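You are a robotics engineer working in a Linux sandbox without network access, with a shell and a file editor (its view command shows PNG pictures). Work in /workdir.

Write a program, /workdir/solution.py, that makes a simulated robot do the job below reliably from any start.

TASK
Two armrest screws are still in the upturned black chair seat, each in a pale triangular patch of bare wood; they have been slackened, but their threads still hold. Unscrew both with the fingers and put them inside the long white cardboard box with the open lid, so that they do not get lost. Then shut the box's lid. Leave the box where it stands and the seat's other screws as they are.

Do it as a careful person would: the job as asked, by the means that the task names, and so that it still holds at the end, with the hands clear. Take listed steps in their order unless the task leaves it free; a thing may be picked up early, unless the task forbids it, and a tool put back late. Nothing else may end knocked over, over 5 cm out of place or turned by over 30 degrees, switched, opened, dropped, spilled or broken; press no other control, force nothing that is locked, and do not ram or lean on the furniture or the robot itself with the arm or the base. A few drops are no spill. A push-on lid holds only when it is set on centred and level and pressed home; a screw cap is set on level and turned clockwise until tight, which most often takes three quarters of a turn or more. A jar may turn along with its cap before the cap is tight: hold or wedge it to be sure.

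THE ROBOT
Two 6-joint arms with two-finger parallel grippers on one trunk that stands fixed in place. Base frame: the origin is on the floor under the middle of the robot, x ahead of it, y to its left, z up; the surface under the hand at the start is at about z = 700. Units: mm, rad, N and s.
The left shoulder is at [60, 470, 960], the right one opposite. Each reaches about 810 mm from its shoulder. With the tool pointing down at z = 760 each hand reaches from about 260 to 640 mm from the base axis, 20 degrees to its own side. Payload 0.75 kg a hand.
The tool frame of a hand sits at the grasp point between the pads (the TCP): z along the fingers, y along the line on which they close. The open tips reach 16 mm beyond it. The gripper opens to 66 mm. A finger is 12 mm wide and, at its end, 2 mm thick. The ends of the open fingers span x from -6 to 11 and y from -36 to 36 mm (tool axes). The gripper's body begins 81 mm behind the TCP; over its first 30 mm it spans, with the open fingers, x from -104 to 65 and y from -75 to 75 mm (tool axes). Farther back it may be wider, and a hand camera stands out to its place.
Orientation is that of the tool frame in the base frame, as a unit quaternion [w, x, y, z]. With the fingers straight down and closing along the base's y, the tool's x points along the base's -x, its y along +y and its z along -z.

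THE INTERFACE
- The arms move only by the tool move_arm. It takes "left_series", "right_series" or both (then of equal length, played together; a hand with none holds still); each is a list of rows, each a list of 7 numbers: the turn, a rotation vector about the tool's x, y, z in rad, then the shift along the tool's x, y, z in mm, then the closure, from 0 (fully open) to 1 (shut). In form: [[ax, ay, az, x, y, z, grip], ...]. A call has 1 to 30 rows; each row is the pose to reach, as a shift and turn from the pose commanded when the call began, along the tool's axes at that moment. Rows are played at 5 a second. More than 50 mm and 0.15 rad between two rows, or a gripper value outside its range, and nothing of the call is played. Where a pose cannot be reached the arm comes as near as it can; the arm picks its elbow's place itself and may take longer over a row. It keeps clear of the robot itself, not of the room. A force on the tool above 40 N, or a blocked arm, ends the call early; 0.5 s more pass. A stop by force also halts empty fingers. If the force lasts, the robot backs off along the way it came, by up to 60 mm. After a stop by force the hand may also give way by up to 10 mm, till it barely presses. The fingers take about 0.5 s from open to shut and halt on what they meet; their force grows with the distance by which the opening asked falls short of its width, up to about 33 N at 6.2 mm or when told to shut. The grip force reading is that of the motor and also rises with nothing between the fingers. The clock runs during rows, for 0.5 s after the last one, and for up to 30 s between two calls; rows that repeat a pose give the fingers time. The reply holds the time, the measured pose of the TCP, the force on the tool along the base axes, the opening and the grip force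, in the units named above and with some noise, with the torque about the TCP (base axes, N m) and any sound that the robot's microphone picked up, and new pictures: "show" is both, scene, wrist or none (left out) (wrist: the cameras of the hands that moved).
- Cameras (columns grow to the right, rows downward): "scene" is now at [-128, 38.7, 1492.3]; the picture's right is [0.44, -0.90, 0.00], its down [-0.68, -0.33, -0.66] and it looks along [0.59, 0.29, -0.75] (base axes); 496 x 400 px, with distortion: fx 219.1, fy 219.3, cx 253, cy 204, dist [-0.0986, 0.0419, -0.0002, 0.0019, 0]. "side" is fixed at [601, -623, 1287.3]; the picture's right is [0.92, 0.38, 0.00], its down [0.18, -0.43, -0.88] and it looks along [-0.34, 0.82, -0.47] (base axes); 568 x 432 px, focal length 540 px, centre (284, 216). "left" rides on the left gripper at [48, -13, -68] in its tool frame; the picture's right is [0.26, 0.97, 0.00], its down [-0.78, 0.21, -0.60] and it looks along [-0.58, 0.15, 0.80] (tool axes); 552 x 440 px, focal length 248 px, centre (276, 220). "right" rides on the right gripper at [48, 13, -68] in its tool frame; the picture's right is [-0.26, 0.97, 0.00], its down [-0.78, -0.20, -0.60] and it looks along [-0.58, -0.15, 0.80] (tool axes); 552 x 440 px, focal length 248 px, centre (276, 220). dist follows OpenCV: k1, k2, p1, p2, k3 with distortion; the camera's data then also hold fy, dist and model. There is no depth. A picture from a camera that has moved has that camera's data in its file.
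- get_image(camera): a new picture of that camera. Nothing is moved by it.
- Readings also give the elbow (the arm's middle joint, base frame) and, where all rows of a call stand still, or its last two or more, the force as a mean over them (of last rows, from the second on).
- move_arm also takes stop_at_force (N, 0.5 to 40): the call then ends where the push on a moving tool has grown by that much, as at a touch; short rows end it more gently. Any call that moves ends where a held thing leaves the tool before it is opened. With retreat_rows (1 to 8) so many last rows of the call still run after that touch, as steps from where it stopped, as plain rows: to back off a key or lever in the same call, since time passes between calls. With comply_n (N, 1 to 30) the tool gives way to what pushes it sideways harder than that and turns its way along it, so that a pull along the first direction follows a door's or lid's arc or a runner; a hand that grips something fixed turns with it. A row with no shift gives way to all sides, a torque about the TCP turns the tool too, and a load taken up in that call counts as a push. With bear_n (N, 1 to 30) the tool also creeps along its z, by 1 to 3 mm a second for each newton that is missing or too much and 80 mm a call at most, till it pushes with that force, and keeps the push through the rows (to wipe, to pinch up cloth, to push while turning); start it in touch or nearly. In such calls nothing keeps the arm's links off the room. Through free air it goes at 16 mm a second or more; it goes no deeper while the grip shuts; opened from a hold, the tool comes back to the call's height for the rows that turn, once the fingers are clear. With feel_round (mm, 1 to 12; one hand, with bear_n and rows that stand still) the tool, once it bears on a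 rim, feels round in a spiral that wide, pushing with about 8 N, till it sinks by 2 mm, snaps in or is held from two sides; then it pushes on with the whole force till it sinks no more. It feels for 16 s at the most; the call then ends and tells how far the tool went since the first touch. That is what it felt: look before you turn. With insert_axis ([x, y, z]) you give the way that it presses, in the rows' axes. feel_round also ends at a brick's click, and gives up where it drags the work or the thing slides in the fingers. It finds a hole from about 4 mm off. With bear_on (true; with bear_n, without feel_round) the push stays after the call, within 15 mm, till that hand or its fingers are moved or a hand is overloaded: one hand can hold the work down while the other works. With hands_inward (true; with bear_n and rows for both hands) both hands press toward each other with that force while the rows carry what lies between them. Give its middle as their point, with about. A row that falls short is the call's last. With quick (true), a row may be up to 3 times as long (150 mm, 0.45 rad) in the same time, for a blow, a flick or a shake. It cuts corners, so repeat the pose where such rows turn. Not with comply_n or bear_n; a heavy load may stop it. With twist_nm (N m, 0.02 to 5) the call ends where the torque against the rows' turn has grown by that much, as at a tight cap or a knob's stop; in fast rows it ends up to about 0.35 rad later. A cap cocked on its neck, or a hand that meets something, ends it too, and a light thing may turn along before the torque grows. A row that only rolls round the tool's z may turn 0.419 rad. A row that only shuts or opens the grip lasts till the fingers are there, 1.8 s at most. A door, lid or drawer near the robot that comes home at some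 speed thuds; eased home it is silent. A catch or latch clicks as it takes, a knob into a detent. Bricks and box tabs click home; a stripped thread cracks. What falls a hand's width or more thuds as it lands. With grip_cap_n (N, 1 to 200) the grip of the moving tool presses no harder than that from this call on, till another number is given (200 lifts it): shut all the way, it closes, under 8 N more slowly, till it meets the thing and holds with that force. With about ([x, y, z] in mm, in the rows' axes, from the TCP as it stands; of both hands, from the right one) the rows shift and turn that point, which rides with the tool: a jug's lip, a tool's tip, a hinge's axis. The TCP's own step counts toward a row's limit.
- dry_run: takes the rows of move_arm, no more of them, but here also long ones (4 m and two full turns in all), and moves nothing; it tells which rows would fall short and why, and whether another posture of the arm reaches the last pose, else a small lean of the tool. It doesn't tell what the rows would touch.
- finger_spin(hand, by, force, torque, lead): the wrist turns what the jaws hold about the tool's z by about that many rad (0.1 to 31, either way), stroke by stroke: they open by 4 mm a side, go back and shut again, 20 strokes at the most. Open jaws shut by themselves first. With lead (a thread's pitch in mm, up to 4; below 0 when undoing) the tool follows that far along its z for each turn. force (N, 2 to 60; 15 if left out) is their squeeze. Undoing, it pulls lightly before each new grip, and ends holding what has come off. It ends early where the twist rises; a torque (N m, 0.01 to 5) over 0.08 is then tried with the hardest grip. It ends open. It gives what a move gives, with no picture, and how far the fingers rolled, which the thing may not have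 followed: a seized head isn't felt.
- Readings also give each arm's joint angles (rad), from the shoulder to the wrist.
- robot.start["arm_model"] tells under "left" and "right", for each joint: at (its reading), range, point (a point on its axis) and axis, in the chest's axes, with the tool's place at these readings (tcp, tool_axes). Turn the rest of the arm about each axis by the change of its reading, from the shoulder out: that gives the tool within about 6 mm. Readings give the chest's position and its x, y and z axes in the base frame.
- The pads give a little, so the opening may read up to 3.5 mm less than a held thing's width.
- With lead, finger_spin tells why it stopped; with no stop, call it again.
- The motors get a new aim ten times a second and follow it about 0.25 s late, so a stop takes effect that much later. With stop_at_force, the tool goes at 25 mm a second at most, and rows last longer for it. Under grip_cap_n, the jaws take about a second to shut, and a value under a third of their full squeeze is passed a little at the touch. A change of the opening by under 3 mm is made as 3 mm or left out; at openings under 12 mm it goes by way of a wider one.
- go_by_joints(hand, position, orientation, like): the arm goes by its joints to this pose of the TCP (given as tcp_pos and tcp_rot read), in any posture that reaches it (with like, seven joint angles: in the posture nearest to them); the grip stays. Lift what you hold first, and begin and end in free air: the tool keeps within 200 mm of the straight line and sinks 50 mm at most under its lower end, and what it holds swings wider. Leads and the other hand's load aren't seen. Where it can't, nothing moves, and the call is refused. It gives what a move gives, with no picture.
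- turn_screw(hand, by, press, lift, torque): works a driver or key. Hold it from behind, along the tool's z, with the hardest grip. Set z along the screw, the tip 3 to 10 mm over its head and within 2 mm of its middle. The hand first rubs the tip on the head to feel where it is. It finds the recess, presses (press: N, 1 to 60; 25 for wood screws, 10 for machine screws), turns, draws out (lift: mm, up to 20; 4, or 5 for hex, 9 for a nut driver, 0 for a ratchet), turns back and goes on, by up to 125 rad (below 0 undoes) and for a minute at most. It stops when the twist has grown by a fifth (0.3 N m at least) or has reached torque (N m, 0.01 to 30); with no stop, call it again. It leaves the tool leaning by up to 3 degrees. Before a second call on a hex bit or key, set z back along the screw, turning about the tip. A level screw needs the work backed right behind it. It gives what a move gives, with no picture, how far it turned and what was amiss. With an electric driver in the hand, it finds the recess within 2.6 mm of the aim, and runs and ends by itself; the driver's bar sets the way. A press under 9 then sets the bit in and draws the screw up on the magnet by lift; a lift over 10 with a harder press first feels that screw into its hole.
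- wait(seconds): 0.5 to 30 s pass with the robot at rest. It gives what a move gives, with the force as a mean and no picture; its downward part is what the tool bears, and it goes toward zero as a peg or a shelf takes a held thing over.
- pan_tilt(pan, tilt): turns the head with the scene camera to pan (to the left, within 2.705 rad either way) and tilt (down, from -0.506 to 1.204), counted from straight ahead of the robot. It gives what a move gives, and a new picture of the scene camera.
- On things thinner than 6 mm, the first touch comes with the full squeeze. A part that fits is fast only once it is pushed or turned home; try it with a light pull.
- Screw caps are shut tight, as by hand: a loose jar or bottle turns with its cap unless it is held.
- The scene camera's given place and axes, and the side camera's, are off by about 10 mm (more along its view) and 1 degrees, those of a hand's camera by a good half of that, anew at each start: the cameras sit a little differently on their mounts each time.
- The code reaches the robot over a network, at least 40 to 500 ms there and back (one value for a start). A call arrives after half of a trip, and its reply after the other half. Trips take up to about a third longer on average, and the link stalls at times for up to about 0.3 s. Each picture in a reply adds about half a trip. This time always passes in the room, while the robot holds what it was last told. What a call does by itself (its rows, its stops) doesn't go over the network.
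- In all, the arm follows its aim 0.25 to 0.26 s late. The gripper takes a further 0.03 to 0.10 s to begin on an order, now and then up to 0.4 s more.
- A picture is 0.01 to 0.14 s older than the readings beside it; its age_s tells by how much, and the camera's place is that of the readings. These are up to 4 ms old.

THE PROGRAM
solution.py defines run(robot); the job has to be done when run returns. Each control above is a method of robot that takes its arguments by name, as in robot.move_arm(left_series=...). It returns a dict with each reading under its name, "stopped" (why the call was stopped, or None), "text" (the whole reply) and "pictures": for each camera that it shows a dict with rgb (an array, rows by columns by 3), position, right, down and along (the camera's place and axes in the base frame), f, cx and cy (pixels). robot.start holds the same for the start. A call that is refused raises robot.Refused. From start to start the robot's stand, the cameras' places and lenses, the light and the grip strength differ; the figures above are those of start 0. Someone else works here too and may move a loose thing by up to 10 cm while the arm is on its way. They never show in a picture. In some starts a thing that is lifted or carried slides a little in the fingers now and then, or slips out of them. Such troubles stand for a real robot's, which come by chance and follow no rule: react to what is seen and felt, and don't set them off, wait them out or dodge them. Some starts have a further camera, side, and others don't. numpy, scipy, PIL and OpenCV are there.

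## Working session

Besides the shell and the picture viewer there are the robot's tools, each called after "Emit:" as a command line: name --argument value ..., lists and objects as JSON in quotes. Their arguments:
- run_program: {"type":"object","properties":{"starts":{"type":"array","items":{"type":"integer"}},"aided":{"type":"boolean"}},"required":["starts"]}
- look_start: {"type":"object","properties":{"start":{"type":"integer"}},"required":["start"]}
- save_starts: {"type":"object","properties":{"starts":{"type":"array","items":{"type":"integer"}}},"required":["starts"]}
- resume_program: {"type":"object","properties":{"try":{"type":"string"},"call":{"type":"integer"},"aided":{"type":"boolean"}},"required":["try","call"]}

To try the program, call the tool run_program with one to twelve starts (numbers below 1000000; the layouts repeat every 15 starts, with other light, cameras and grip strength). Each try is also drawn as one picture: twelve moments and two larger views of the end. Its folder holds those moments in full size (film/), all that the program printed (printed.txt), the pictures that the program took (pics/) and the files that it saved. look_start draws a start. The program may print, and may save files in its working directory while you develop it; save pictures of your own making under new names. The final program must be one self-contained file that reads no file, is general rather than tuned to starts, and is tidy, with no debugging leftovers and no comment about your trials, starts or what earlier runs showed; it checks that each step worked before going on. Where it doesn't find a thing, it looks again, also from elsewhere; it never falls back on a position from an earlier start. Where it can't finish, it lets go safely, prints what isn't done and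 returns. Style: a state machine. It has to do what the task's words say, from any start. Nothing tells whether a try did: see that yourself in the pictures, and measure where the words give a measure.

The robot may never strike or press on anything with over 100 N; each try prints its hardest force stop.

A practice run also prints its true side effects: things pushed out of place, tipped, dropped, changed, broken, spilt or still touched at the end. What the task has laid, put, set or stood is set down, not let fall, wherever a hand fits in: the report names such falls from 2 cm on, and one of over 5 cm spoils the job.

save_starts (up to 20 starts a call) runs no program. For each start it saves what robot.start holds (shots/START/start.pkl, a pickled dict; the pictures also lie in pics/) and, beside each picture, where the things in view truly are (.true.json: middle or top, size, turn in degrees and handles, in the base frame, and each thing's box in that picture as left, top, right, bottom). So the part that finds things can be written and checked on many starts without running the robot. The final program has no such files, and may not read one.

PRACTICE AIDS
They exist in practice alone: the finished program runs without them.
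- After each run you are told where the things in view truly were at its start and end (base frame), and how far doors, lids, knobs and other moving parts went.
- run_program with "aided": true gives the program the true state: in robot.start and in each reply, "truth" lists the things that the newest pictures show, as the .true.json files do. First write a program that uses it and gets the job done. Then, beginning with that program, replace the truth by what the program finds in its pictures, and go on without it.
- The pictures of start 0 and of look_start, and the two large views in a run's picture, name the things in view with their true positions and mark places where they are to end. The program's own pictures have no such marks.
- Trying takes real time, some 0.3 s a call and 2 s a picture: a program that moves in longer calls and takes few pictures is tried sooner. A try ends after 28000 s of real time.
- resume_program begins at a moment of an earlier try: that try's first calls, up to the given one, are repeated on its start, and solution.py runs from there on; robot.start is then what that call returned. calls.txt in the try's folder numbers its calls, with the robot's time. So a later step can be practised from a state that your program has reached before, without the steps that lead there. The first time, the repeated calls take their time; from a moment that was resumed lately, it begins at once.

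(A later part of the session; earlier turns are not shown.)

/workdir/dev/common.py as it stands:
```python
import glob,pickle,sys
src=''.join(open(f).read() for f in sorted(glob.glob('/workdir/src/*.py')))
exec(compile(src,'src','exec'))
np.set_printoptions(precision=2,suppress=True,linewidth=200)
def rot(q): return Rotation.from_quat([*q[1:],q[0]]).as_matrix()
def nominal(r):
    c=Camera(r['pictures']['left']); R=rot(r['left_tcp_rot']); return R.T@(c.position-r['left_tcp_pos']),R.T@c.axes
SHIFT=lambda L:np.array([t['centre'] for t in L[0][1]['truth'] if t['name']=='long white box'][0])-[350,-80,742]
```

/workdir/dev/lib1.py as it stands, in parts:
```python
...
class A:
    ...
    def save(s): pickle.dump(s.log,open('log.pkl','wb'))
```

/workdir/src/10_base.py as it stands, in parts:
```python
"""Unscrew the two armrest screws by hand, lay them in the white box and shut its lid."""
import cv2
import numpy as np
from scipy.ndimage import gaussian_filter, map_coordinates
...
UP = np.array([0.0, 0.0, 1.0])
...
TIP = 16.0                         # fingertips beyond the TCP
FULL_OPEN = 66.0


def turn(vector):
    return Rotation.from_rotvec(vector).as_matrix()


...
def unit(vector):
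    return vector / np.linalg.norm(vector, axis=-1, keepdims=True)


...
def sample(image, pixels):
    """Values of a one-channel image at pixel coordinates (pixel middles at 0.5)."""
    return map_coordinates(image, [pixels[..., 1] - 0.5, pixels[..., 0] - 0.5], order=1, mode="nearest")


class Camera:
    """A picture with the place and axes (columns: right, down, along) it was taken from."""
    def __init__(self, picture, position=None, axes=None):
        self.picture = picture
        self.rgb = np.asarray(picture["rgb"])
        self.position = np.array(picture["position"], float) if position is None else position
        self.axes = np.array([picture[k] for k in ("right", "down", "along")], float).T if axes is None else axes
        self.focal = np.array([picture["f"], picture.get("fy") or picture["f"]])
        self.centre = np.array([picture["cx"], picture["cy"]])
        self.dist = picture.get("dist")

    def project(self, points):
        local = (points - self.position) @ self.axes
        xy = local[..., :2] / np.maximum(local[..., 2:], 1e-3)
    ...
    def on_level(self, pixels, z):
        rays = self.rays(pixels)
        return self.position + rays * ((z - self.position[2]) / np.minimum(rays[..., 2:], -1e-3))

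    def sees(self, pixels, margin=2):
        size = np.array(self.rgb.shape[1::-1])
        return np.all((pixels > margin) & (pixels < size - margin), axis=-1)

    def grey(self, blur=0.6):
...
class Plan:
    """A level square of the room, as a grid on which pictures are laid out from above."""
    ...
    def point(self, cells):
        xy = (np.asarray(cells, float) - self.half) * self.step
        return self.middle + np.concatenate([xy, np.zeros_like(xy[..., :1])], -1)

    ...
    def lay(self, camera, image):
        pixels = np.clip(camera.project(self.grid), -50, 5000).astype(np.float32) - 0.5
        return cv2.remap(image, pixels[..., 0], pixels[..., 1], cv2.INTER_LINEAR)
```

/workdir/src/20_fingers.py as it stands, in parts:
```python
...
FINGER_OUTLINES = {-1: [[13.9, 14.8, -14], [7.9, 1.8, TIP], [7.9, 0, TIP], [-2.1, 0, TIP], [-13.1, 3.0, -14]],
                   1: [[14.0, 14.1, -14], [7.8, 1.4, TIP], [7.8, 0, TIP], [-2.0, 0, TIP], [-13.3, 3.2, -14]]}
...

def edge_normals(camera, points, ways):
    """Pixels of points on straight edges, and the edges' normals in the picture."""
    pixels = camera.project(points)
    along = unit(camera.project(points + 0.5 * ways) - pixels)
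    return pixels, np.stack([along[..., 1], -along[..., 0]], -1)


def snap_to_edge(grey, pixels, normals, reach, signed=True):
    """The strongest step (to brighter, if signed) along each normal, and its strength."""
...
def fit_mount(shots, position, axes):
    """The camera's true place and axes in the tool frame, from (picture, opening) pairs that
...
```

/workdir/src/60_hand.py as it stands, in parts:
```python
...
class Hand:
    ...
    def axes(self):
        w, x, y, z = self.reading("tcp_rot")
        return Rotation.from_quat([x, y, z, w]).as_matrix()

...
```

Emit:
resume_program --try "007_start9" --call 40 --aided true

```text
start 9: the program ran to its end; ended at 152 s after 44 calls; force stops 0; side effects: arm screw is still touched; picture: runs/010_start9/film.png
truly, at the start (base frame, mm): chair seat middle [513.0, 346.0, 728.0], turned -90.0 degrees; long white box lid middle [400.0, 129.0, 814.0], turned to 150.0 degrees (shut 0.0, open 150.0); plate screw middle [443.0, 465.0, 750.0], turned -90.0 degrees; armrest screw middle [337.0, 410.0, 762.0], turned -90.0 degrees; armrest screw middle [337.0, 295.0, 762.0], turned -90.0 degrees; plate screw middle [443.0, 260.0, 750.0], turned -90.0 degrees; plate screw middle [585.0, 465.0, 750.0], turned -90.0 degrees; long white box middle [400.0, 20.0, 742.0], turned 0.0 degrees; plate screw middle [585.0, 260.0, 750.0], turned -90.0 degrees; tilt lock lever middle [616.0, 644.0, 721.0], slid to 0.0 (shut 0.0, open 20.0)
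truly, at the end (base frame, mm): chair seat middle [509.0, 347.0, 728.0], turned -91.0 degrees; long white box lid middle [400.0, 129.0, 814.0], turned to 150.0 degrees (shut 0.0, open 150.0); armrest screw middle [332.0, 298.0, 765.0], turned -67.0 degrees; plate screw middle [438.0, 262.0, 750.0], turned -91.0 degrees; armrest screw middle [334.0, 414.0, 762.0], turned -91.0 degrees; plate screw middle [441.0, 467.0, 750.0], turned -90.0 degrees; plate screw middle [580.0, 261.0, 750.0], turned -91.0 degrees; long white box middle [400.0, 20.0, 742.0], turned 0.0 degrees; plate screw middle [583.0, 466.0, 750.0], turned -91.0 degrees
truly, parts that move: long white box lid turns from 0 (shut) to 150 (open) degrees: 150 at the start, 150 to 150 on the way, 150 at the end; tilt lock lever slides from 0 (shut) to 20 (open) mm: 0 at the start, 0 to 0 on the way, 0 at the end
```

```bash
cd /workdir; grep -v '^  #' runs/010_start9/out.txt | cut -c1-200; grep '^  #' runs/010_start9/out.txt | grep '\[.*heard' 
```

```text
grip 11.1 [([513.0, 346.0, 728.0], -90.0, 0), ([337.0, 295.0, 762.0], -90.0, 0), ([337.0, 410.0, 762.0], -90.0, 0)]
cw [([513.0, 346.0, 728.0], -90.0, 0), ([337.0, 295.0, 762.0], -177.0, 0), ([337.0, 410.0, 762.0], -90.0, 0)]
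pull0 6 0.6 [3.2, -1.0, -12.3] [([511.0, 347.0, 728.0], -90.0, 0), ([335.0, 297.0, 762.0], -177.0, 0), ([336.0, 412.0, 762.0], -90.0, 0)]
pull0 10 0.8 [8.1, -2.5, -17.4] [([511.0, 347.0, 728.0], -91.0, 0), ([334.0, 298.0, 762.0], -177.0, 0), ([335.0, 413.0, 762.0], -91.0, 0)]
pull1 6 0.4 [2.4, 1.2, -14.5] [([510.0, 347.0, 728.0], -91.0, 0), ([334.0, 299.0, 762.0], -161.0, 0), ([335.0, 414.0, 762.0], -91.0, 0)]
pull1 10 0.8 [4.8, 1.4, -17.3] [([510.0, 348.0, 728.0], -91.0, 0), ([333.0, 300.0, 762.0], -161.0, 0), ([335.0, 415.0, 762.0], -91.0, 0)]
pull2 6 0.3 [0.2, 3.1, -11.8] [([510.0, 348.0, 728.0], -91.0, 0), ([333.0, 299.0, 762.0], -139.0, 0), ([335.0, 414.0, 762.0], -91.0, 0)]
pull2 10 0.7 [3.2, 1.9, -16.7] [([509.0, 348.0, 728.0], -91.0, 0), ([333.0, 300.0, 762.0], -139.0, 0), ([334.0, 415.0, 762.0], -91.0, 0)]
pull3 6 0.3 [0.9, 3.9, -11.2] [([510.0, 348.0, 728.0], -91.0, 0), ([333.0, 299.0, 762.0], -113.0, 0), ([334.0, 414.0, 762.0], -91.0, 0)]
pull3 10 1.0 [1.4, 1.5, -16.2] [([509.0, 348.0, 728.0], -91.0, 0), ([333.0, 299.0, 762.0], -114.0, 0), ([334.0, 414.0, 762.0], -91.0, 0)]
pull4 6 0.2 [-2.0, 3.7, -8.9] [([510.0, 347.0, 728.0], -91.0, 0), ([333.0, 299.0, 762.0], -92.0, 0), ([334.0, 414.0, 762.0], -91.0, 0)]
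pull4 10 0.6 [1.7, 0.9, -16.8] [([509.0, 348.0, 728.0], -91.0, 0), ([332.0, 299.0, 762.0], -92.0, 0), ([334.0, 414.0, 762.0], -91.0, 0)]
pull5 6 0.7 [-0.4, 3.5, -5.9] [([509.0, 347.0, 728.0], -91.0, 0), ([333.0, 298.0, 763.0], -67.0, 1), ([334.0, 414.0, 762.0], -91.0, 0)]
pull5 10 2.8 [1.9, 0.3, -9.5] [([509.0, 347.0, 728.0], -91.0, 0), ([332.0, 298.0, 765.0], -67.0, 1), ([334.0, 414.0, 762.0], -91.0, 0)]
```

```bash
cd /workdir; cat dev/mont.py; python3 - <<'E'
import pickle,numpy as np
from PIL import Image
for run in ('007_start0','007_start9'):
    L=pickle.load(open(f'runs/{run}/log.pkl','rb'))
    print([(i,list(r['pictures'])[0][0],int(r['left_tcp_pos'][2]) if 'left_tcp_pos' in r else None) for i,(n,kw,r) in enumerate(L) if isinstance(r,dict) and r.get('pictures')])
E
ls runs/007_start0/pics | head -80 | tr '\n' ' '
```

```text
import sys,glob
from PIL import Image, ImageDraw
out,cols,scale=sys.argv[1],int(sys.argv[2]),float(sys.argv[3])
fs=sys.argv[4:]
ims=[Image.open(f).convert('RGB') for f in fs]
w=int(max(i.size[0] for i in ims)*scale);h=int(max(i.size[1] for i in ims)*scale)
M=Image.new('RGB',(w*cols,h*((len(ims)+cols-1)//cols)))
for i,m in enumerate(ims):
    m=m.resize((int(m.size[0]*scale),int(m.size[1]*scale)),Image.LANCZOS)
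    ImageDraw.Draw(m).text((3,3),'/'.join(fs[i].split('/')[-3::2]),fill=(255,255,0))
    M.paste(m,((i%cols)*w,(i//cols)*h))
M.save(out)
[(0, 's', 1064), (2, 's', 1064), (5, 'l', 952), (10, 'l', 924), (12, 'l', 927), (14, 'l', 893), (16, 'l', 888), (18, 'l', 888), (22, 'l', 832), (24, 'l', 831), (26, 'l', 832), (31, 'l', 793), (34, 'l', 776), (36, 'l', 776), (39, 'l', 780), (41, 'l', 803), (45, 'l', 890), (47, 'l', 851), (50, 'l', 799), (55, 'l', 759), (58, 'l', 734), (59, 's', None), (61, 'l', 735), (63, 'l', 834), (71, 'l', 832), (73, 'l', 832), (75, 'l', 832), (81, 'l', 793), (87, 'l', 778), (90, 'l', 778), (92, 'l', 777), (95, 'l', 781), (97, 'l', 806), (102, 'l', 888), (104, 'l', 849), (110, 'l', 800), (116, 'l', 764), (122, 'l', 732), (123, 's', None), (125, 'l', 732), (127, 'l', 847), (133, 'l', 861), (136, 'l', 813), (137, 's', None), (140, 'l', 830), (143, 'l', 855), (146, 'l', 885), (149, 'l', 896), (152, 'l', 891), (155, 'l', 875), (158, 'l', 848), (161, 'l', 825), (164, 'l', 808), (166, 'l', 885), (168, 'l', 886)]
[(0, 's', 1051), (2, 's', 1050), (5, 'l', 952), (10, 'l', 926), (12, 'l', 928), (14, 'l', 894), (16, 'l', 888), (18, 'l', 888), (22, 'l', 831), (24, 'l', 831), (26, 'l', 831), (34, 'l', 795), (40, 'l', 776), (42, 'l', 776), (45, 'l', 780), (47, 'l', 803), (52, 'l', 898), (54, 'l', 859), (57, 'l', 799), (60, 'l', 759), (66, 'l', 732), (67, 's', None), (69, 'l', 732), (71, 'l', 838), (82, 'l', 833), (84, 'l', 833), (86, 'l', 833), (94, 'l', 796), (98, 'l', 777), (100, 'l', 777), (103, 'l', 784), (105, 'l', 807), (112, 'l', 897), (115, 'l', 860), (121, 'l', 802), (124, 'l', 759), (126, 'l', 735), (127, 's', None), (129, 'l', 735), (131, 'l', 836), (137, 'l', 861), (140, 'l', 813), (141, 's', None), (144, 'l', 831), (147, 'l', 854), (150, 'l', 876), (153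, 'l', 894), (156, 'l', 888), (159, 'l', 871), (162, 'l', 845), (165, 'l', 822), (168, 'l', 805), (170, 'l', 888), (172, 'l', 889)]
000_left.json 000_left.png 000_right.json 000_right.png 000_scene.json 000_scene.png 000_side.json 000_side.png 002_scene.json 002_scene.png 005_left.json 005_left.png 012_left.json 012_left.png 014_left.json 014_left.png 017_left.json 017_left.png 020_left.json 020_left.png 022_left.json 022_left.png 028_left.json 028_left.png 030_left.json 030_left.png 033_left.json 033_left.png 039_left.json 039_left.png 043_left.json 043_left.png 045_left.json 045_left.png 049_left.json 049_left.png 052_left.json 052_left.png 057_left.json 057_left.png 060_left.json 060_left.png 063_left.json 063_left.png 070_left.json 070_left.png 073_left.json 073_left.png 075_side.json 075_side.png 077_left.json 077_left.png 080_left.json 080_left.png 089_left.json 089_left.png 092_left.json 092_left.png 094_left.json 094_left.png 102_left.json 102_left.png 109_left.json 109_left.png 113_left.json 113_left.png 115_left.json 115_left.png 118_left.json 118_left.png 121_left.json 121_left.png 127_left.json 127_left.png 129_left.json 129_left.png 136_left.json 136_left.png 143_left.json 143_left.png 
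```

```bash
cd /workdir; cat > dev/lm.py <<'E'
# lm.py run cols scale idx...  -> /tmp/m.png montage of pictures of log entries
import sys,pickle,numpy as np
from PIL import Image, ImageDraw
run,cols,scale=sys.argv[1],int(sys.argv[2]),float(sys.argv[3])
L=pickle.load(open(f'/workdir/runs/{run}/log.pkl','rb'))
ims=[]
for a in sys.argv[4:]:
    P=L[int(a)][-1]['pictures']; p=P.get('left') if a!='0' and 'left' in P else P.get('scene') or list(P.values())[0]
    m=Image.fromarray(np.asarray(p['rgb'])); m=m.resize((int(m.size[0]*scale),int(m.size[1]*scale)),Image.LANCZOS)
    ImageDraw.Draw(m).text((3,3),a,fill=(255,255,0)); ims.append(m)
w=max(i.size[0] for i in ims);h=max(i.size[1] for i in ims)
M=Image.new('RGB',(w*cols,h*((len(ims)+cols-1)//cols)))
for i,m in enumerate(ims): M.paste(m,((i%cols)*w,(i//cols)*h))
M.save('/tmp/m.png')
E
python3 dev/lm.py 007_start9 3 0.9 2 5 10 12 14 16 52 54 66 69 71 172
```

```text
(no output)
```

View /tmp/m.png

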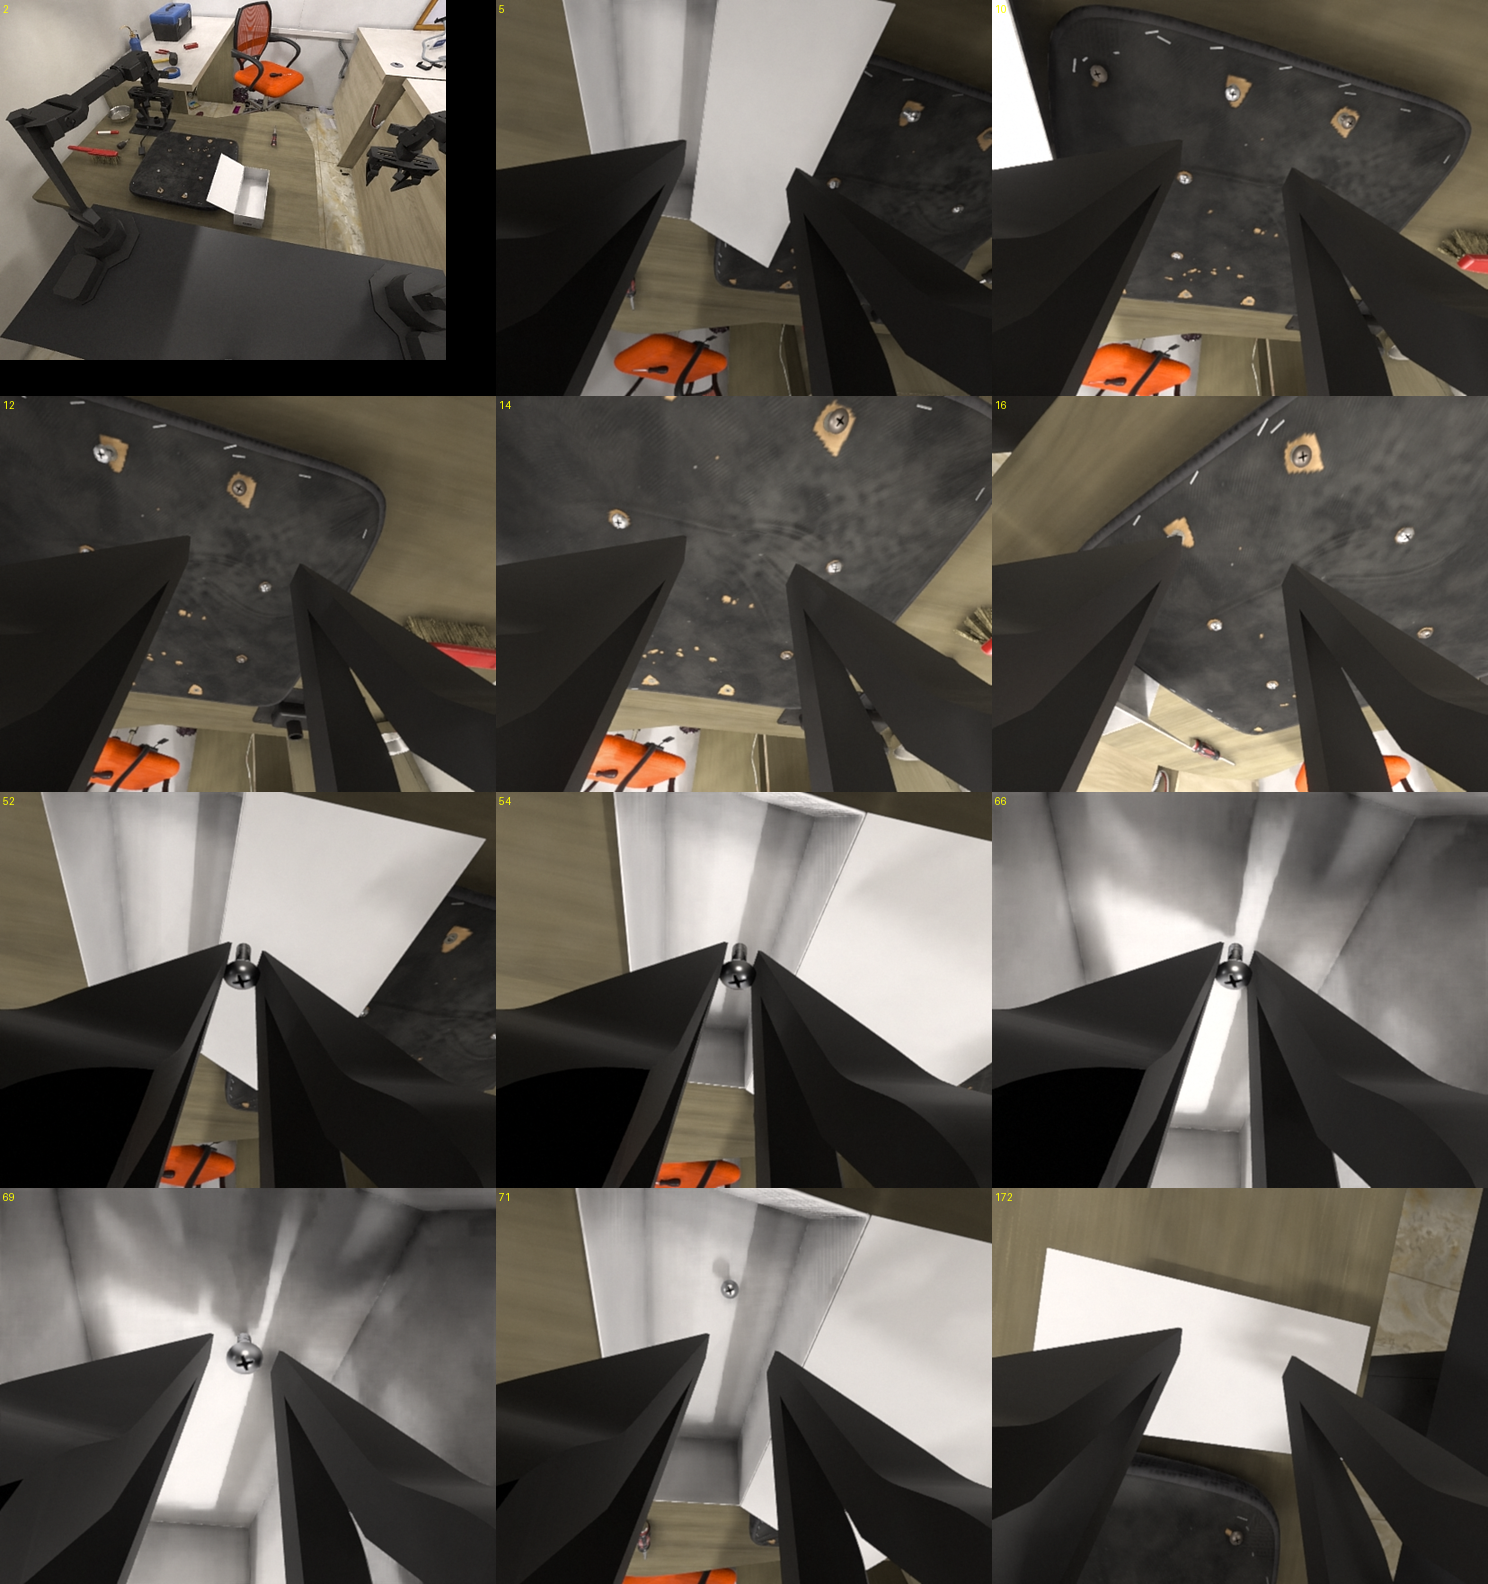

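```bash
cd /workdir; cat > dev/t3.py <<'E'
exec(open('/workdir/dev/common.py').read())
from PIL import Image
ims=[]
for s in range(20):
    st=pickle.load(open(f'shots/{s}/start.pkl','rb'))
    c=Camera(st['pictures']['scene'])
    P=Plan([450,180,756],440,2.5)
    im=P.lay(c,c.rgb)[::-1].transpose(1,0,2)[::-1]
    ims.append(im[50:-30])
M=np.vstack([np.hstack(ims[i*4:i*4+4]) for i in range(5)])
Image.fromarray(M).save('/tmp/m.png'); print(M.shape)
E
python3 dev/t3.py
```

```text
(1365, 1412, 3)
```

View /tmp/m.png

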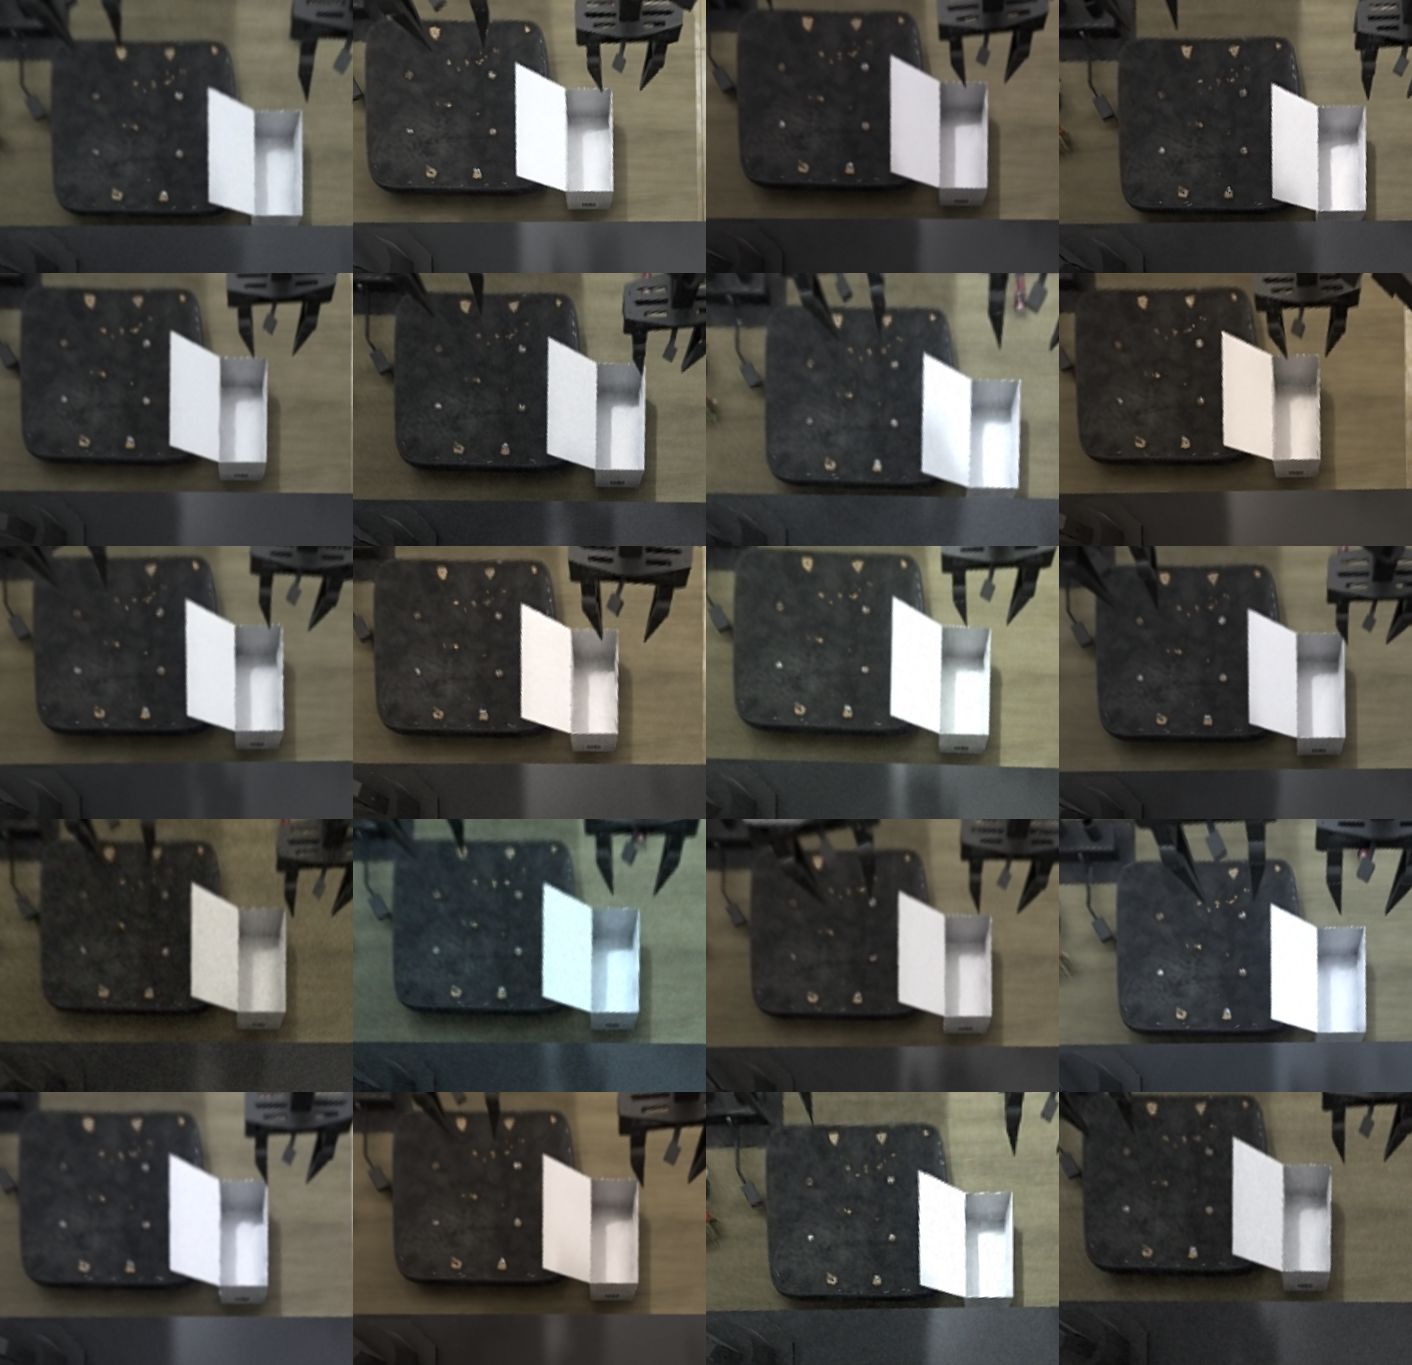

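```bash
cd /workdir; python3 - <<'E'
s=open('src/10_base.py').read()
s=s.replace('''FULL_OPEN = 66.0
''','''FULL_OPEN = 66.0
TABLE = 700.0
''')
s=s.replace('''        self.dist = picture.get("dist")
''','''        self.dist = picture.get("dist")
        self.clear = np.ones(self.rgb.shape[:2], np.uint8)  # 0 where the fingers hide the room
        self.pivot = self.position                          # the point that errors of its axes turn about
''')
s=s.replace('''        return np.all((pixels > margin) & (pixels < size - margin), axis=-1)
''','''        inside = np.all((pixels > margin) & (pixels < size - margin), axis=-1)
        return inside & (sample(self.clear, pixels) > 0)

    def leaned(self, lean):
        """The same picture, with the camera turned about its pivot."""
        other, matrix = copy.copy(self), turn(lean)
        other.position, other.axes = self.pivot + matrix @ (self.position - self.pivot), matrix @ self.axes
        return other
''')
s=s.replace('import cv2\n','import copy\n\nimport cv2\n')
open('src/10_base.py','w').write(s)
s=open('src/20_fingers.py').read()
s=s.replace('''def edge_normals(''','''def clear_of_fingers(camera, width):
    """Mask of what the fingers leave free, for a camera placed in the tool frame."""
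    mask = np.ones(camera.rgb.shape[:2], np.uint8)
    for side, outline in FINGER_OUTLINES.items():
        corners = np.array(outline)
        corners[:, 1] = side * (corners[:, 1] + width / 2)
        pixels = camera.project(corners)
        pixels[0], pixels[4] = pixels[1] + 9 * (pixels[0] - pixels[1]), pixels[3] + 9 * (pixels[4] - pixels[3])
        cv2.fillPoly(mask, [pixels.round().astype(np.int32)], 0)
    return cv2.erode(mask, np.ones((9, 9), np.uint8))


def edge_normals(''')
open('src/20_fingers.py','w').write(s)
E
cat > src/40_box.py <<'E'


# ---------------------------------------------------------------- seeing the box

class Box:
    """The box by the middle of its rim, its heading and its lid's angle.
    In its own axes x runs along it and y toward the hinge."""
    LENGTH, WIDTH, HEIGHT, LID, FLOOR = 250.0, 115.0, 84.0, 118.0, 4.0

    def __init__(self, values):
        self.values = np.array(values, float)
        self.middle, self.heading, self.angle = self.values[:3], self.values[3], self.values[4]
        self.axes = turn(UP * self.heading)
        self.floor = self.middle[2] - self.HEIGHT + self.FLOOR

    def place(self, local):
        return self.middle + np.asarray(local, float) @ self.axes.T

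    def local(self, points):
        return (points - self.middle) @ self.axes

    def on_lid(self, along, radius, angle):
        return self.place([along, self.WIDTH / 2 - radius * np.cos(angle), radius * np.sin(angle)])

    def faces(self):
        """Corners of the rim, the foot and the lid."""
        rim = self.place(np.array([[1, 1, 0], [1, -1, 0], [-1, -1, 0], [-1, 1, 0]]) * [self.LENGTH, self.WIDTH, 0] / 2)
        lid = [self.on_lid(end * self.LENGTH / 2, radius, self.angle)
               for end, radius in ((1, 0), (1, self.LID), (-1, self.LID), (-1, 0))]
        return rim, rim - UP * self.HEIGHT, np.array(lid)

    def top(self):
        return self.faces()[2][:, 2].max()

    def holds(self, points, margin=0.0):
        return np.all(abs(self.local(points)[..., :2]) < np.array([self.LENGTH, self.WIDTH]) / 2 - margin, axis=-1)


def box_mask(camera, box, shrink=1):
    """The box as the camera would see it: 2 on its opening and its lid, 1 on its outer walls."""
    rim, foot, lid = (np.clip(camera.project(face) / shrink - 0.5, -3000, 3000) for face in box.faces())
    mask = np.zeros(camera.clear[::shrink, ::shrink].shape, np.uint8)
    for corners, value in ((np.vstack([rim, foot]), 1), (rim, 2), (lid, 2)):
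        cv2.fillConvexPoly(mask, cv2.convexHull((corners * 8).astype(np.int32)), value, shift=3)
    return mask


def whiteness(camera, region):
    """From 0 (wood and darker things) to 1 (the white of the card), within a region of the picture."""
    blue = gaussian_filter(camera.rgb[..., 2].astype(np.float32), 0.8)
    white = np.sort(blue[region])[-min(300, region.sum())]
    return np.clip((blue / max(white, 60) - 0.45) / 0.15, 0, 1) * region


def match_box(camera, near, reach, headings, angles):
    """The box whose outline best covers a white thing within reach of a point, and how well (0 to 1)."""
    shrink = 2
    rows, cols = np.indices(camera.clear.shape) + 0.5
    level = camera.on_level(np.stack([cols, rows], -1), near[2])
    region = (np.linalg.norm(level - near, axis=-1) < reach) & (camera.clear > 0)
    if not region.any():
        return None, 0.0
    white, seen, level = (a[::shrink, ::shrink] for a in (whiteness(camera, region), camera.clear > 0, level))
    count, labels, stats, _ = cv2.connectedComponentsWithStats((white > 0.5).astype(np.uint8))
    best = (0.0, None)
    for label in 1 + np.argsort(-stats[1:, cv2.CC_STAT_AREA])[:3]:
        if stats[label, cv2.CC_STAT_AREA] < 150:
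            continue
        middle = np.median(level[labels == label], axis=0)
        mine = white * (np.linalg.norm(level - middle, axis=-1) < 1.1 * Box.LENGTH)

        def overlap(values):
            mask = box_mask(camera, Box(values), shrink)
            face = (mask == 2) & seen
            return mine[face].sum() / (face.sum() + mine[mask == 0].sum() + 1)

        for heading in headings:
            for angle in angles:
                best = max(best, climb(overlap, np.r_[middle, heading, angle], np.array([32, 32, 0, 0.2, 0.15])),
                           key=lambda result: result[0])
    return (Box(best[1]), best[0]) if best[0] > 0 else (None, 0.0)


def climb(score, values, steps):
    """Pattern search for the highest score."""
    best = score(values)
    for share in (1, 1 / 2, 1 / 4, 1 / 8, 1 / 16):
        moves = [sign * share * move for move in np.diag(steps)[steps > 0] for sign in (1, -1)]
        for _ in range(8):
            value, move = max(((score(values + move), move) for move in moves), key=lambda trial: trial[0])
            if value <= best:
                break
            best, values = value, values + move
    return best, values


def box_edges(box):
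    """Points along all of the box's edges, and the way each edge runs."""
    rim, foot, lid = box.faces()
    ends = [(face[k], face[(k + 1) % 4]) for face in (rim, foot, lid) for k in range(4)] + list(zip(rim, foot))
    shares = np.linspace(0.04, 0.96, 20)[:, None]
    return (np.concatenate([a + shares * (b - a) for a, b in ends]),
            np.concatenate([np.tile(unit(b - a), (len(shares), 1)) for a, b in ends]))


def fit_box(camera, box):
    """Fits the box's outline to the picture's edges. Since the box stands level, this also tells
    how the camera leans. Returns the box and that lean, or None if the edges don't pin it down."""
    blue = gaussian_filter(camera.rgb[..., 2].astype(np.float32), 0.6)
    expected = np.r_[box.values, 0, 0]
    expected[2] = TABLE + Box.HEIGHT
    spread = np.array([80, 80, 4, 0.2, 0.3, 0.04, 0.04])
    x = np.r_[box.values, 0, 0]
    for reach in (14, 8, 4, 2.5):
        view = camera.leaned([x[5], x[6], 0])
        pixels, normals = edge_normals(view, *box_edges(Box(x[:5])))
        shape = (box_mask(view, Box(x[:5])) > 0).astype(np.float32)
        inward = sample(shape, pixels + 2.5 * normals) - sample(shape, pixels - 2.5 * normals)
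        outline = np.flatnonzero((abs(inward) > 0.7) & view.sees(pixels, 5))
        if len(outline) < 20:
            return None
        edges, strength = snap_to_edge(blue, pixels[outline], (normals * np.sign(inward)[:, None])[outline], reach)
        good = (strength > 12) & view.sees(edges)
        used, edges = outline[good], edges[good]

        def misfit(x):
            points, ways = box_edges(Box(x[:5]))
            pixels, normals = edge_normals(camera.leaned([x[5], x[6], 0]), points[used], ways[used])
            return np.r_[((edges - pixels) * normals).sum(1) / 1.5, (x - expected) / spread]

        fit = least_squares(misfit, x, loss="soft_l1", x_scale=spread / 10)
        x = fit.x
    doubt = np.sqrt(np.diag(np.linalg.inv(fit.jac.T @ fit.jac)))
    if (abs(fit.fun[:-7]) < 1.2).sum() < 0.6 * len(outline) or doubt[:2].max() > 6:
        return None
    return Box(x[:5]), np.array([x[5], x[6], 0])
E
cat > src/35_patch.py <<'E'


# ---------------------------------------------------------------- seeing the seat's bare patches

def tan_map(camera, plan):
    """How much small spots on the plan stand out as bare wood from a dark ground."""
    colours = plan.lay(camera, camera.rgb.astype(np.float32))
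    size = int(48 / plan.step) | 1
    disc = cv2.getStructuringElement(cv2.MORPH_ELLIPSE, (size, size))
    smooth = cv2.GaussianBlur(colours, (0, 0), 3 / plan.step)
    ground = cv2.blur(cv2.morphologyEx(smooth, cv2.MORPH_OPEN, disc), (size // 4 | 1,) * 2) + 8
    relative = (colours + 8) / ground
    return np.clip(relative[..., 0] - relative[..., 2], 0, None) * (plan.lay(camera, camera.clear) > 0)
E
cat > dev/t4.py <<'E'
exec(open('/workdir/dev/common.py').read())
import time,json
from PIL import Image
ims=[]
for s in range(20):
    st=pickle.load(open(f'shots/{s}/start.pkl','rb'))
    T=json.load(open(glob.glob(f'shots/{s}/pics/*scene.true.json')[0])); T=T if isinstance(T,list) else T['things']
    tb=np.array([t['centre'] for t in T if t['name']=='long white box'][0])
    c=Camera(st['pictures']['scene'])
    t=time.time()
    b,sc=match_box(c,np.array([420,100,784.]),520,np.arange(6)*np.pi/3+0.4,[2.3])
    t1=time.time()-t
    f=fit_box(c,b)
    print(s,'%.2f %.1fs'%(sc,t1),b.middle-tb,np.degrees(b.values[3:]),'|',f and (f[0].middle-tb,np.degrees(f[0].values[3:]),np.degrees(f[1])))
    P=Plan([450,180,756],440,2.5)
    im=np.clip(tan_map(c,P)*200,0,255).astype(np.uint8)[::-1].T[::-1]
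    ims.append(im[50:-30])
M=np.vstack([np.hstack(ims[i*4:i*4+4]) for i in range(5)])
Image.fromarray(M).save('/tmp/m.png'); print(M.shape)
E
ls shots/0 shots/0/pics; python3 dev/t4.py
```

```text
shots/0:
pics
start.pkl

shots/0/pics:
000_left.json
000_left.png
000_left.true.json
000_right.json
000_right.png
000_right.true.json
000_scene.json
000_scene.png
000_scene.true.json
000_side.json
000_side.png
000_side.true.json
0 0.90 0.4s [-10.77   8.18  42.  ] [359.44 151.12] | None
1 0.86 0.4s [-0.79  9.92 42.  ] [360.88 147.89] | None
2 0.82 0.4s [ 6.73 14.46 42.  ] [363.03 143.6 ] | None
3 0.89 0.4s [-0.65 -1.39 42.  ] [360.16 147.89] | None
4 0.88 0.4s [ 3.39 -3.96 42.  ] [360.16 145.75] | None
5 0.87 0.4s [-16.74 -15.56  42.  ] [ -1.43 150.04] | None
6 0.86 0.4s [ -9.95 -14.04  42.  ] [  0.   144.67] | None
7 0.81 0.4s [ 7.84 17.02 42.  ] [363.03 136.08] | None
8 0.86 0.4s [12.22  5.52 42.  ] [360.88 148.43] | None
9 0.83 0.4s [ 4.73  1.14 42.  ] [361.59 139.84] | None
10 0.82 0.4s [ 5.23  1.05 42.  ] [ -4.3  155.95] | None
11 0.85 0.4s [-2.12  5.65 42.  ] [363.03 143.6 ] | None
12 0.85 0.5s [-11.62  -0.44  42.  ] [359.44 146.28] | None
13 0.90 0.4s [-7.28 -3.49 42.  ] [358.73 153.27] | None
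14 0.85 0.4s [-18.73  -0.55  42.  ] [  1.43 142.52] | None
15 0.91 0.5s [-6.36 -1.18 42.  ] [360.16 150.04] | None
16 0.88 0.4s [-7.81 -5.59 42.  ] [360.16 147.36] | None
17 0.84 0.5s [ 0.32  1.6  42.  ] [361.59 148.43] | None
18 0.90 0.4s [12.69 -1.8  42.  ] [  1.43 146.82] | None
19 0.86 0.5s [ 25.01 -13.93  42.  ] [361.59 144.13] | None
(1365, 1412)
```

View /tmp/m.png

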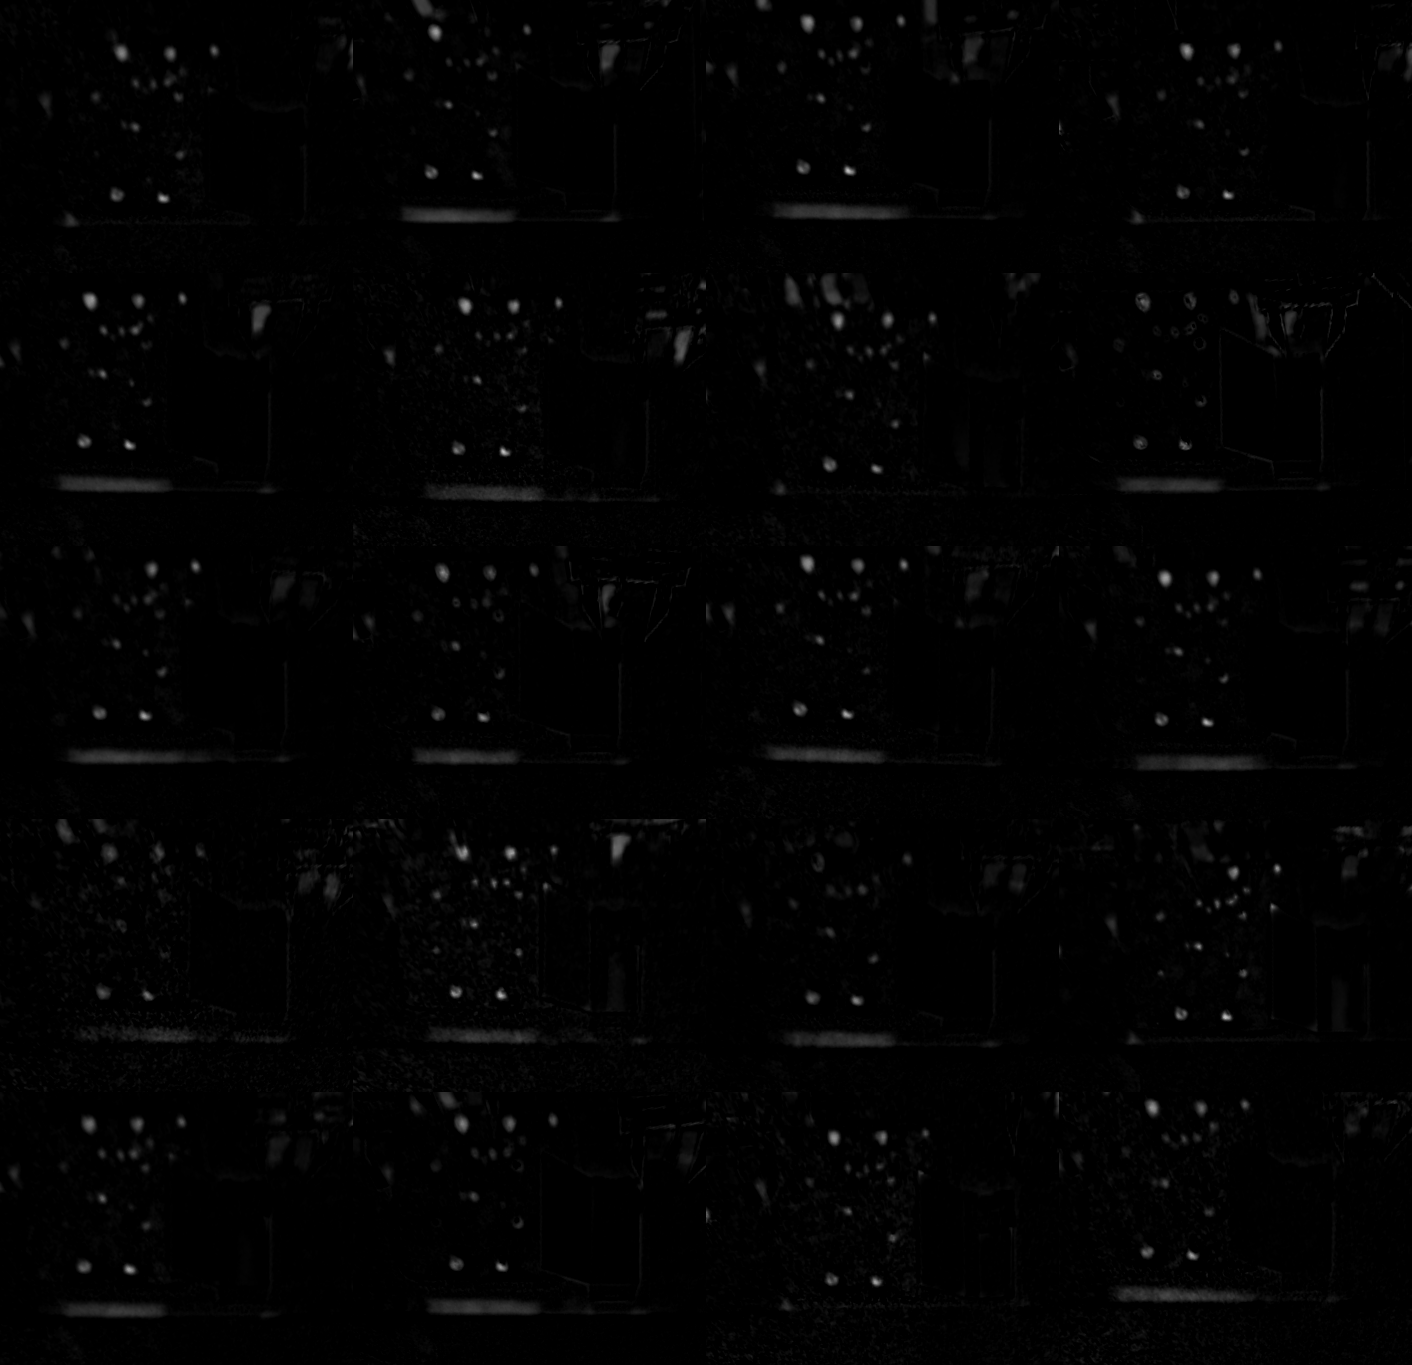

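```bash
cd /workdir; cat >> src/35_patch.py <<'E'


def find_patches(camera, plan):
    """The larger islands of bare wood in the dark cloth, as (place, area in mm^2)."""
    tan = tan_map(camera, plan)
    smooth = cv2.GaussianBlur(tan, (0, 0), 7 / plan.step)
    grey = cv2.GaussianBlur(plan.lay(camera, camera.grey()), (0, 0), 3 / plan.step)
    peaks = (smooth >= cv2.dilate(smooth, np.ones((int(30 / plan.step) | 1,) * 2))) & (smooth > 0.1)
    angles = np.arange(24) * np.pi / 12
    ring = np.stack([np.cos(angles), np.sin(angles)], -1) * 29 / plan.step
    patches = []
    for row, col in np.argwhere(peaks):
        cell = np.array([col, row], float)
        around = sample(grey, cell + 0.5 + ring)
        if np.sort(sample(smooth, cell + 0.5 + ring))[-2] > 0.4 * smooth[row, col] \
                or np.sort(around)[-4] > 1.5 * np.median(around) + 8 or not camera.sees(camera.project(plan.point(cell))):
            continue
        near = np.linalg.norm(plan.grid - plan.point(cell), axis=-1) < 21
        weight = np.clip(tan[near] / np.quantile(tan[near], 0.98), 0, 1)
        weight[weight < 0.3] = 0
        patches.append((weight @ plan.grid[near] / weight.sum(), weight.sum() * plan.step ** 2, smooth[row, col]))
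    return patches
E
cat > dev/t5.py <<'E'
exec(open('/workdir/dev/common.py').read())
import time,json
for s in range(20):
    st=pickle.load(open(f'shots/{s}/start.pkl','rb'))
    T=json.load(open(glob.glob(f'shots/{s}/pics/*scene.true.json')[0])); T=T if isinstance(T,list) else T['things']
    sh=np.array([t['centre'] for t in T if t['name']=='long white box'][0])-[350,-80,742]
    c=Camera(st['pictures']['scene'])
    ps=find_patches(c,Plan([480,200,756],400,2.5))
    ps.sort(key=lambda p:p[0][0])
    print(s,' '.join('(%d,%d a%d %.2f)'%(*(p-sh)[:2],a,m) for p,a,m in ps if a>100))
E
python3 dev/t5.py
cat >> dev/common.py <<'E'
def load(run): return [e[-1] for e in pickle.load(open(f'/workdir/runs/{run}/log.pkl','rb'))]
def handcam(r,mount):
    p=r['pictures']['left']; R=rot(r['left_tcp_rot']); t=np.array(r['left_tcp_pos'])
    c=Camera(p,t+R@mount[0],R@mount[1]); c.pivot=t; c.clear=clear_of_fingers(Camera(p,*mount),r['left_grip_width']); return c
def truth(r,name): return [t for t in r['truth'] if t['name']==name]
E
cat > dev/t6.py <<'E'
exec(open('/workdir/dev/common.py').read())
import time
from PIL import Image
ims=[]
def test(tag,r,m,sh,ang=2.6):
    c=handcam(r,m); t=time.time()
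    b,sc=match_box(c,np.array([350,-50,784.])+sh+[30,-40,0],400,[0.1],[ang])
    f=b and fit_box(c,b)
    print(tag,np.round(r['left_tcp_pos']-sh),'%.2f %.1fs'%(sc,time.time()-t),b and (b.middle-sh-[350,-80,784],np.degrees(b.values[3:])),'|',f and (f[0].middle-sh-[350,-80,784],np.degrees(f[0].values[3:]),np.degrees(f[1][:2])))
    im=c.rgb.copy(); im[c.clear==0]//=2; im[c.clear==0,2]+=60
    if f:
        for p in c.leaned(f[1]).project(box_edges(f[0])[0]):
            if abs(p).max()<2000: cv2.circle(im,tuple(int(v) for v in p),2,(255,0,0),-1)
    ims.append(cv2.resize(im,None,fx=.6,fy=.6,interpolation=cv2.INTER_AREA))
for run,idx,shut in (('007_start0',(5,45,47,50,63,102,104,133),168),('007_start9',(5,52,54,57,71,112,115,137),172)):
    L=load(run); sh=np.array(truth(L[0],'long white box')[0]['centre'])-[350,-80,742]
    m=fit_mount([(L[5]['pictures']['left'],L[5]['left_grip_width'])],*nominal(L[0]))
    for i in idx: test((run,i),L[i],m,sh)
    test((run,shut),L[shut],m,sh,0.0)
    for i in (10,12,14,16,18,22,24,26):
        c=handcam(L[i],m); ps=find_patches(c,Plan(np.r_[L[i]['left_tcp_pos'][:2],756],150,1.0))
        print(i,' '.join('(%d,%d a%d %.2f)'%(*(p-sh)[:2],a,m) for p,a,m in ps))
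while len(ims)%5: ims.append(ims[0]*0)
Image.fromarray(np.vstack([np.hstack(ims[i:i+5]) for i in range(0,len(ims),5)])).save('/tmp/m.png')
E
python3 dev/t6.py
```

```text
('007_start0', 5) [302.   1. 952.] 0.94 0.1s (array([ 2.73, 10.79,  0.  ]), array([ -0.72, 161.32])) | (array([ 4.16,  3.64, -2.06]), array([ -0.01, 149.48]), array([-2.13,  1.77]))
('007_start0', 45) [286. -15. 890.] 0.92 0.1s (array([-11.55,   6.58,   0.  ]), array([ -7.16, 157.03])) | (array([ 3.05,  3.32, -2.39]), array([ -0.53, 149.92]), array([-2.16,  1.98]))
('007_start0', 47) [287. -76. 851.] 0.88 0.1s (array([8.36, 8.8 , 0.  ]), array([  0.72, 165.08])) | (array([ 4.05,  3.65, -3.11]), array([ -0.1 , 147.63]), array([-1.54,  2.16]))
('007_start0', 50) [285. -76. 799.] 0.76 0.1s (array([-56.35,   9.62,   0.  ]), array([-9.31, 85.05])) | None
('007_start0', 63) [284. -72. 834.] 0.84 0.1s (array([-65.27,   6.71,   0.  ]), array([ -5.73, 122.65])) | None
('007_start0', 102) [300. -16. 888.] 0.96 0.1s (array([ 5.09, 11.57,  0.  ]), array([ -0.72, 154.34])) | None
('007_start0', 104) [302. -75. 850.] 0.90 0.1s (array([-101.78,   12.08,    0.  ]), array([ -6.45, 156.49])) | None
('007_start0', 133) [349. 114. 861.] 0.98 0.1s (array([-0.84, 15.74,  0.  ]), array([ -2.15, 144.13])) | (array([-6.61,  5.61, -1.09]), array([ -1.8 , 149.25]), array([-1.09,  0.46]))
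('007_start0', 168) [348. -77. 886.] 0.94 0.1s (array([-4.3 ,  6.63,  0.  ]), array([-1.43, -0.54])) | (array([-2.53, -5.03, -4.58]), array([-0.94,  0.14]), array([-4.17,  1.09]))Traceback (most recent call last):
  File "/workdir/dev/t5.py", line 8, in <module>
    ps=find_patches(c,Plan([480,200,756],400,2.5))
  File "src", line 266, in find_patches
  File "src", line 78, in sees
  File "src", line 35, in sample
    raise RuntimeError('input and output rank must be > 0')
RuntimeError: input and output rank must be > 0
Traceback (most recent call last):
  File "/workdir/dev/t6.py", line 21, in <module>
    c=handcam(L[i],m); ps=find_patches(c,Plan(np.r_[L[i]['left_tcp_pos'][:2],756],150,1.0))
                          ~~~~~~~~~~~~^^^^^^^^^^^^^^^^^^^^^^^^^^^^^^^^^^^^^^^^^^^^^^^^^^^^^
  File "src", line 266, in find_patches
  File "src", line 78, in sees
  File "src", line 35, in sample
RuntimeError: input and output rank must be > 0
```

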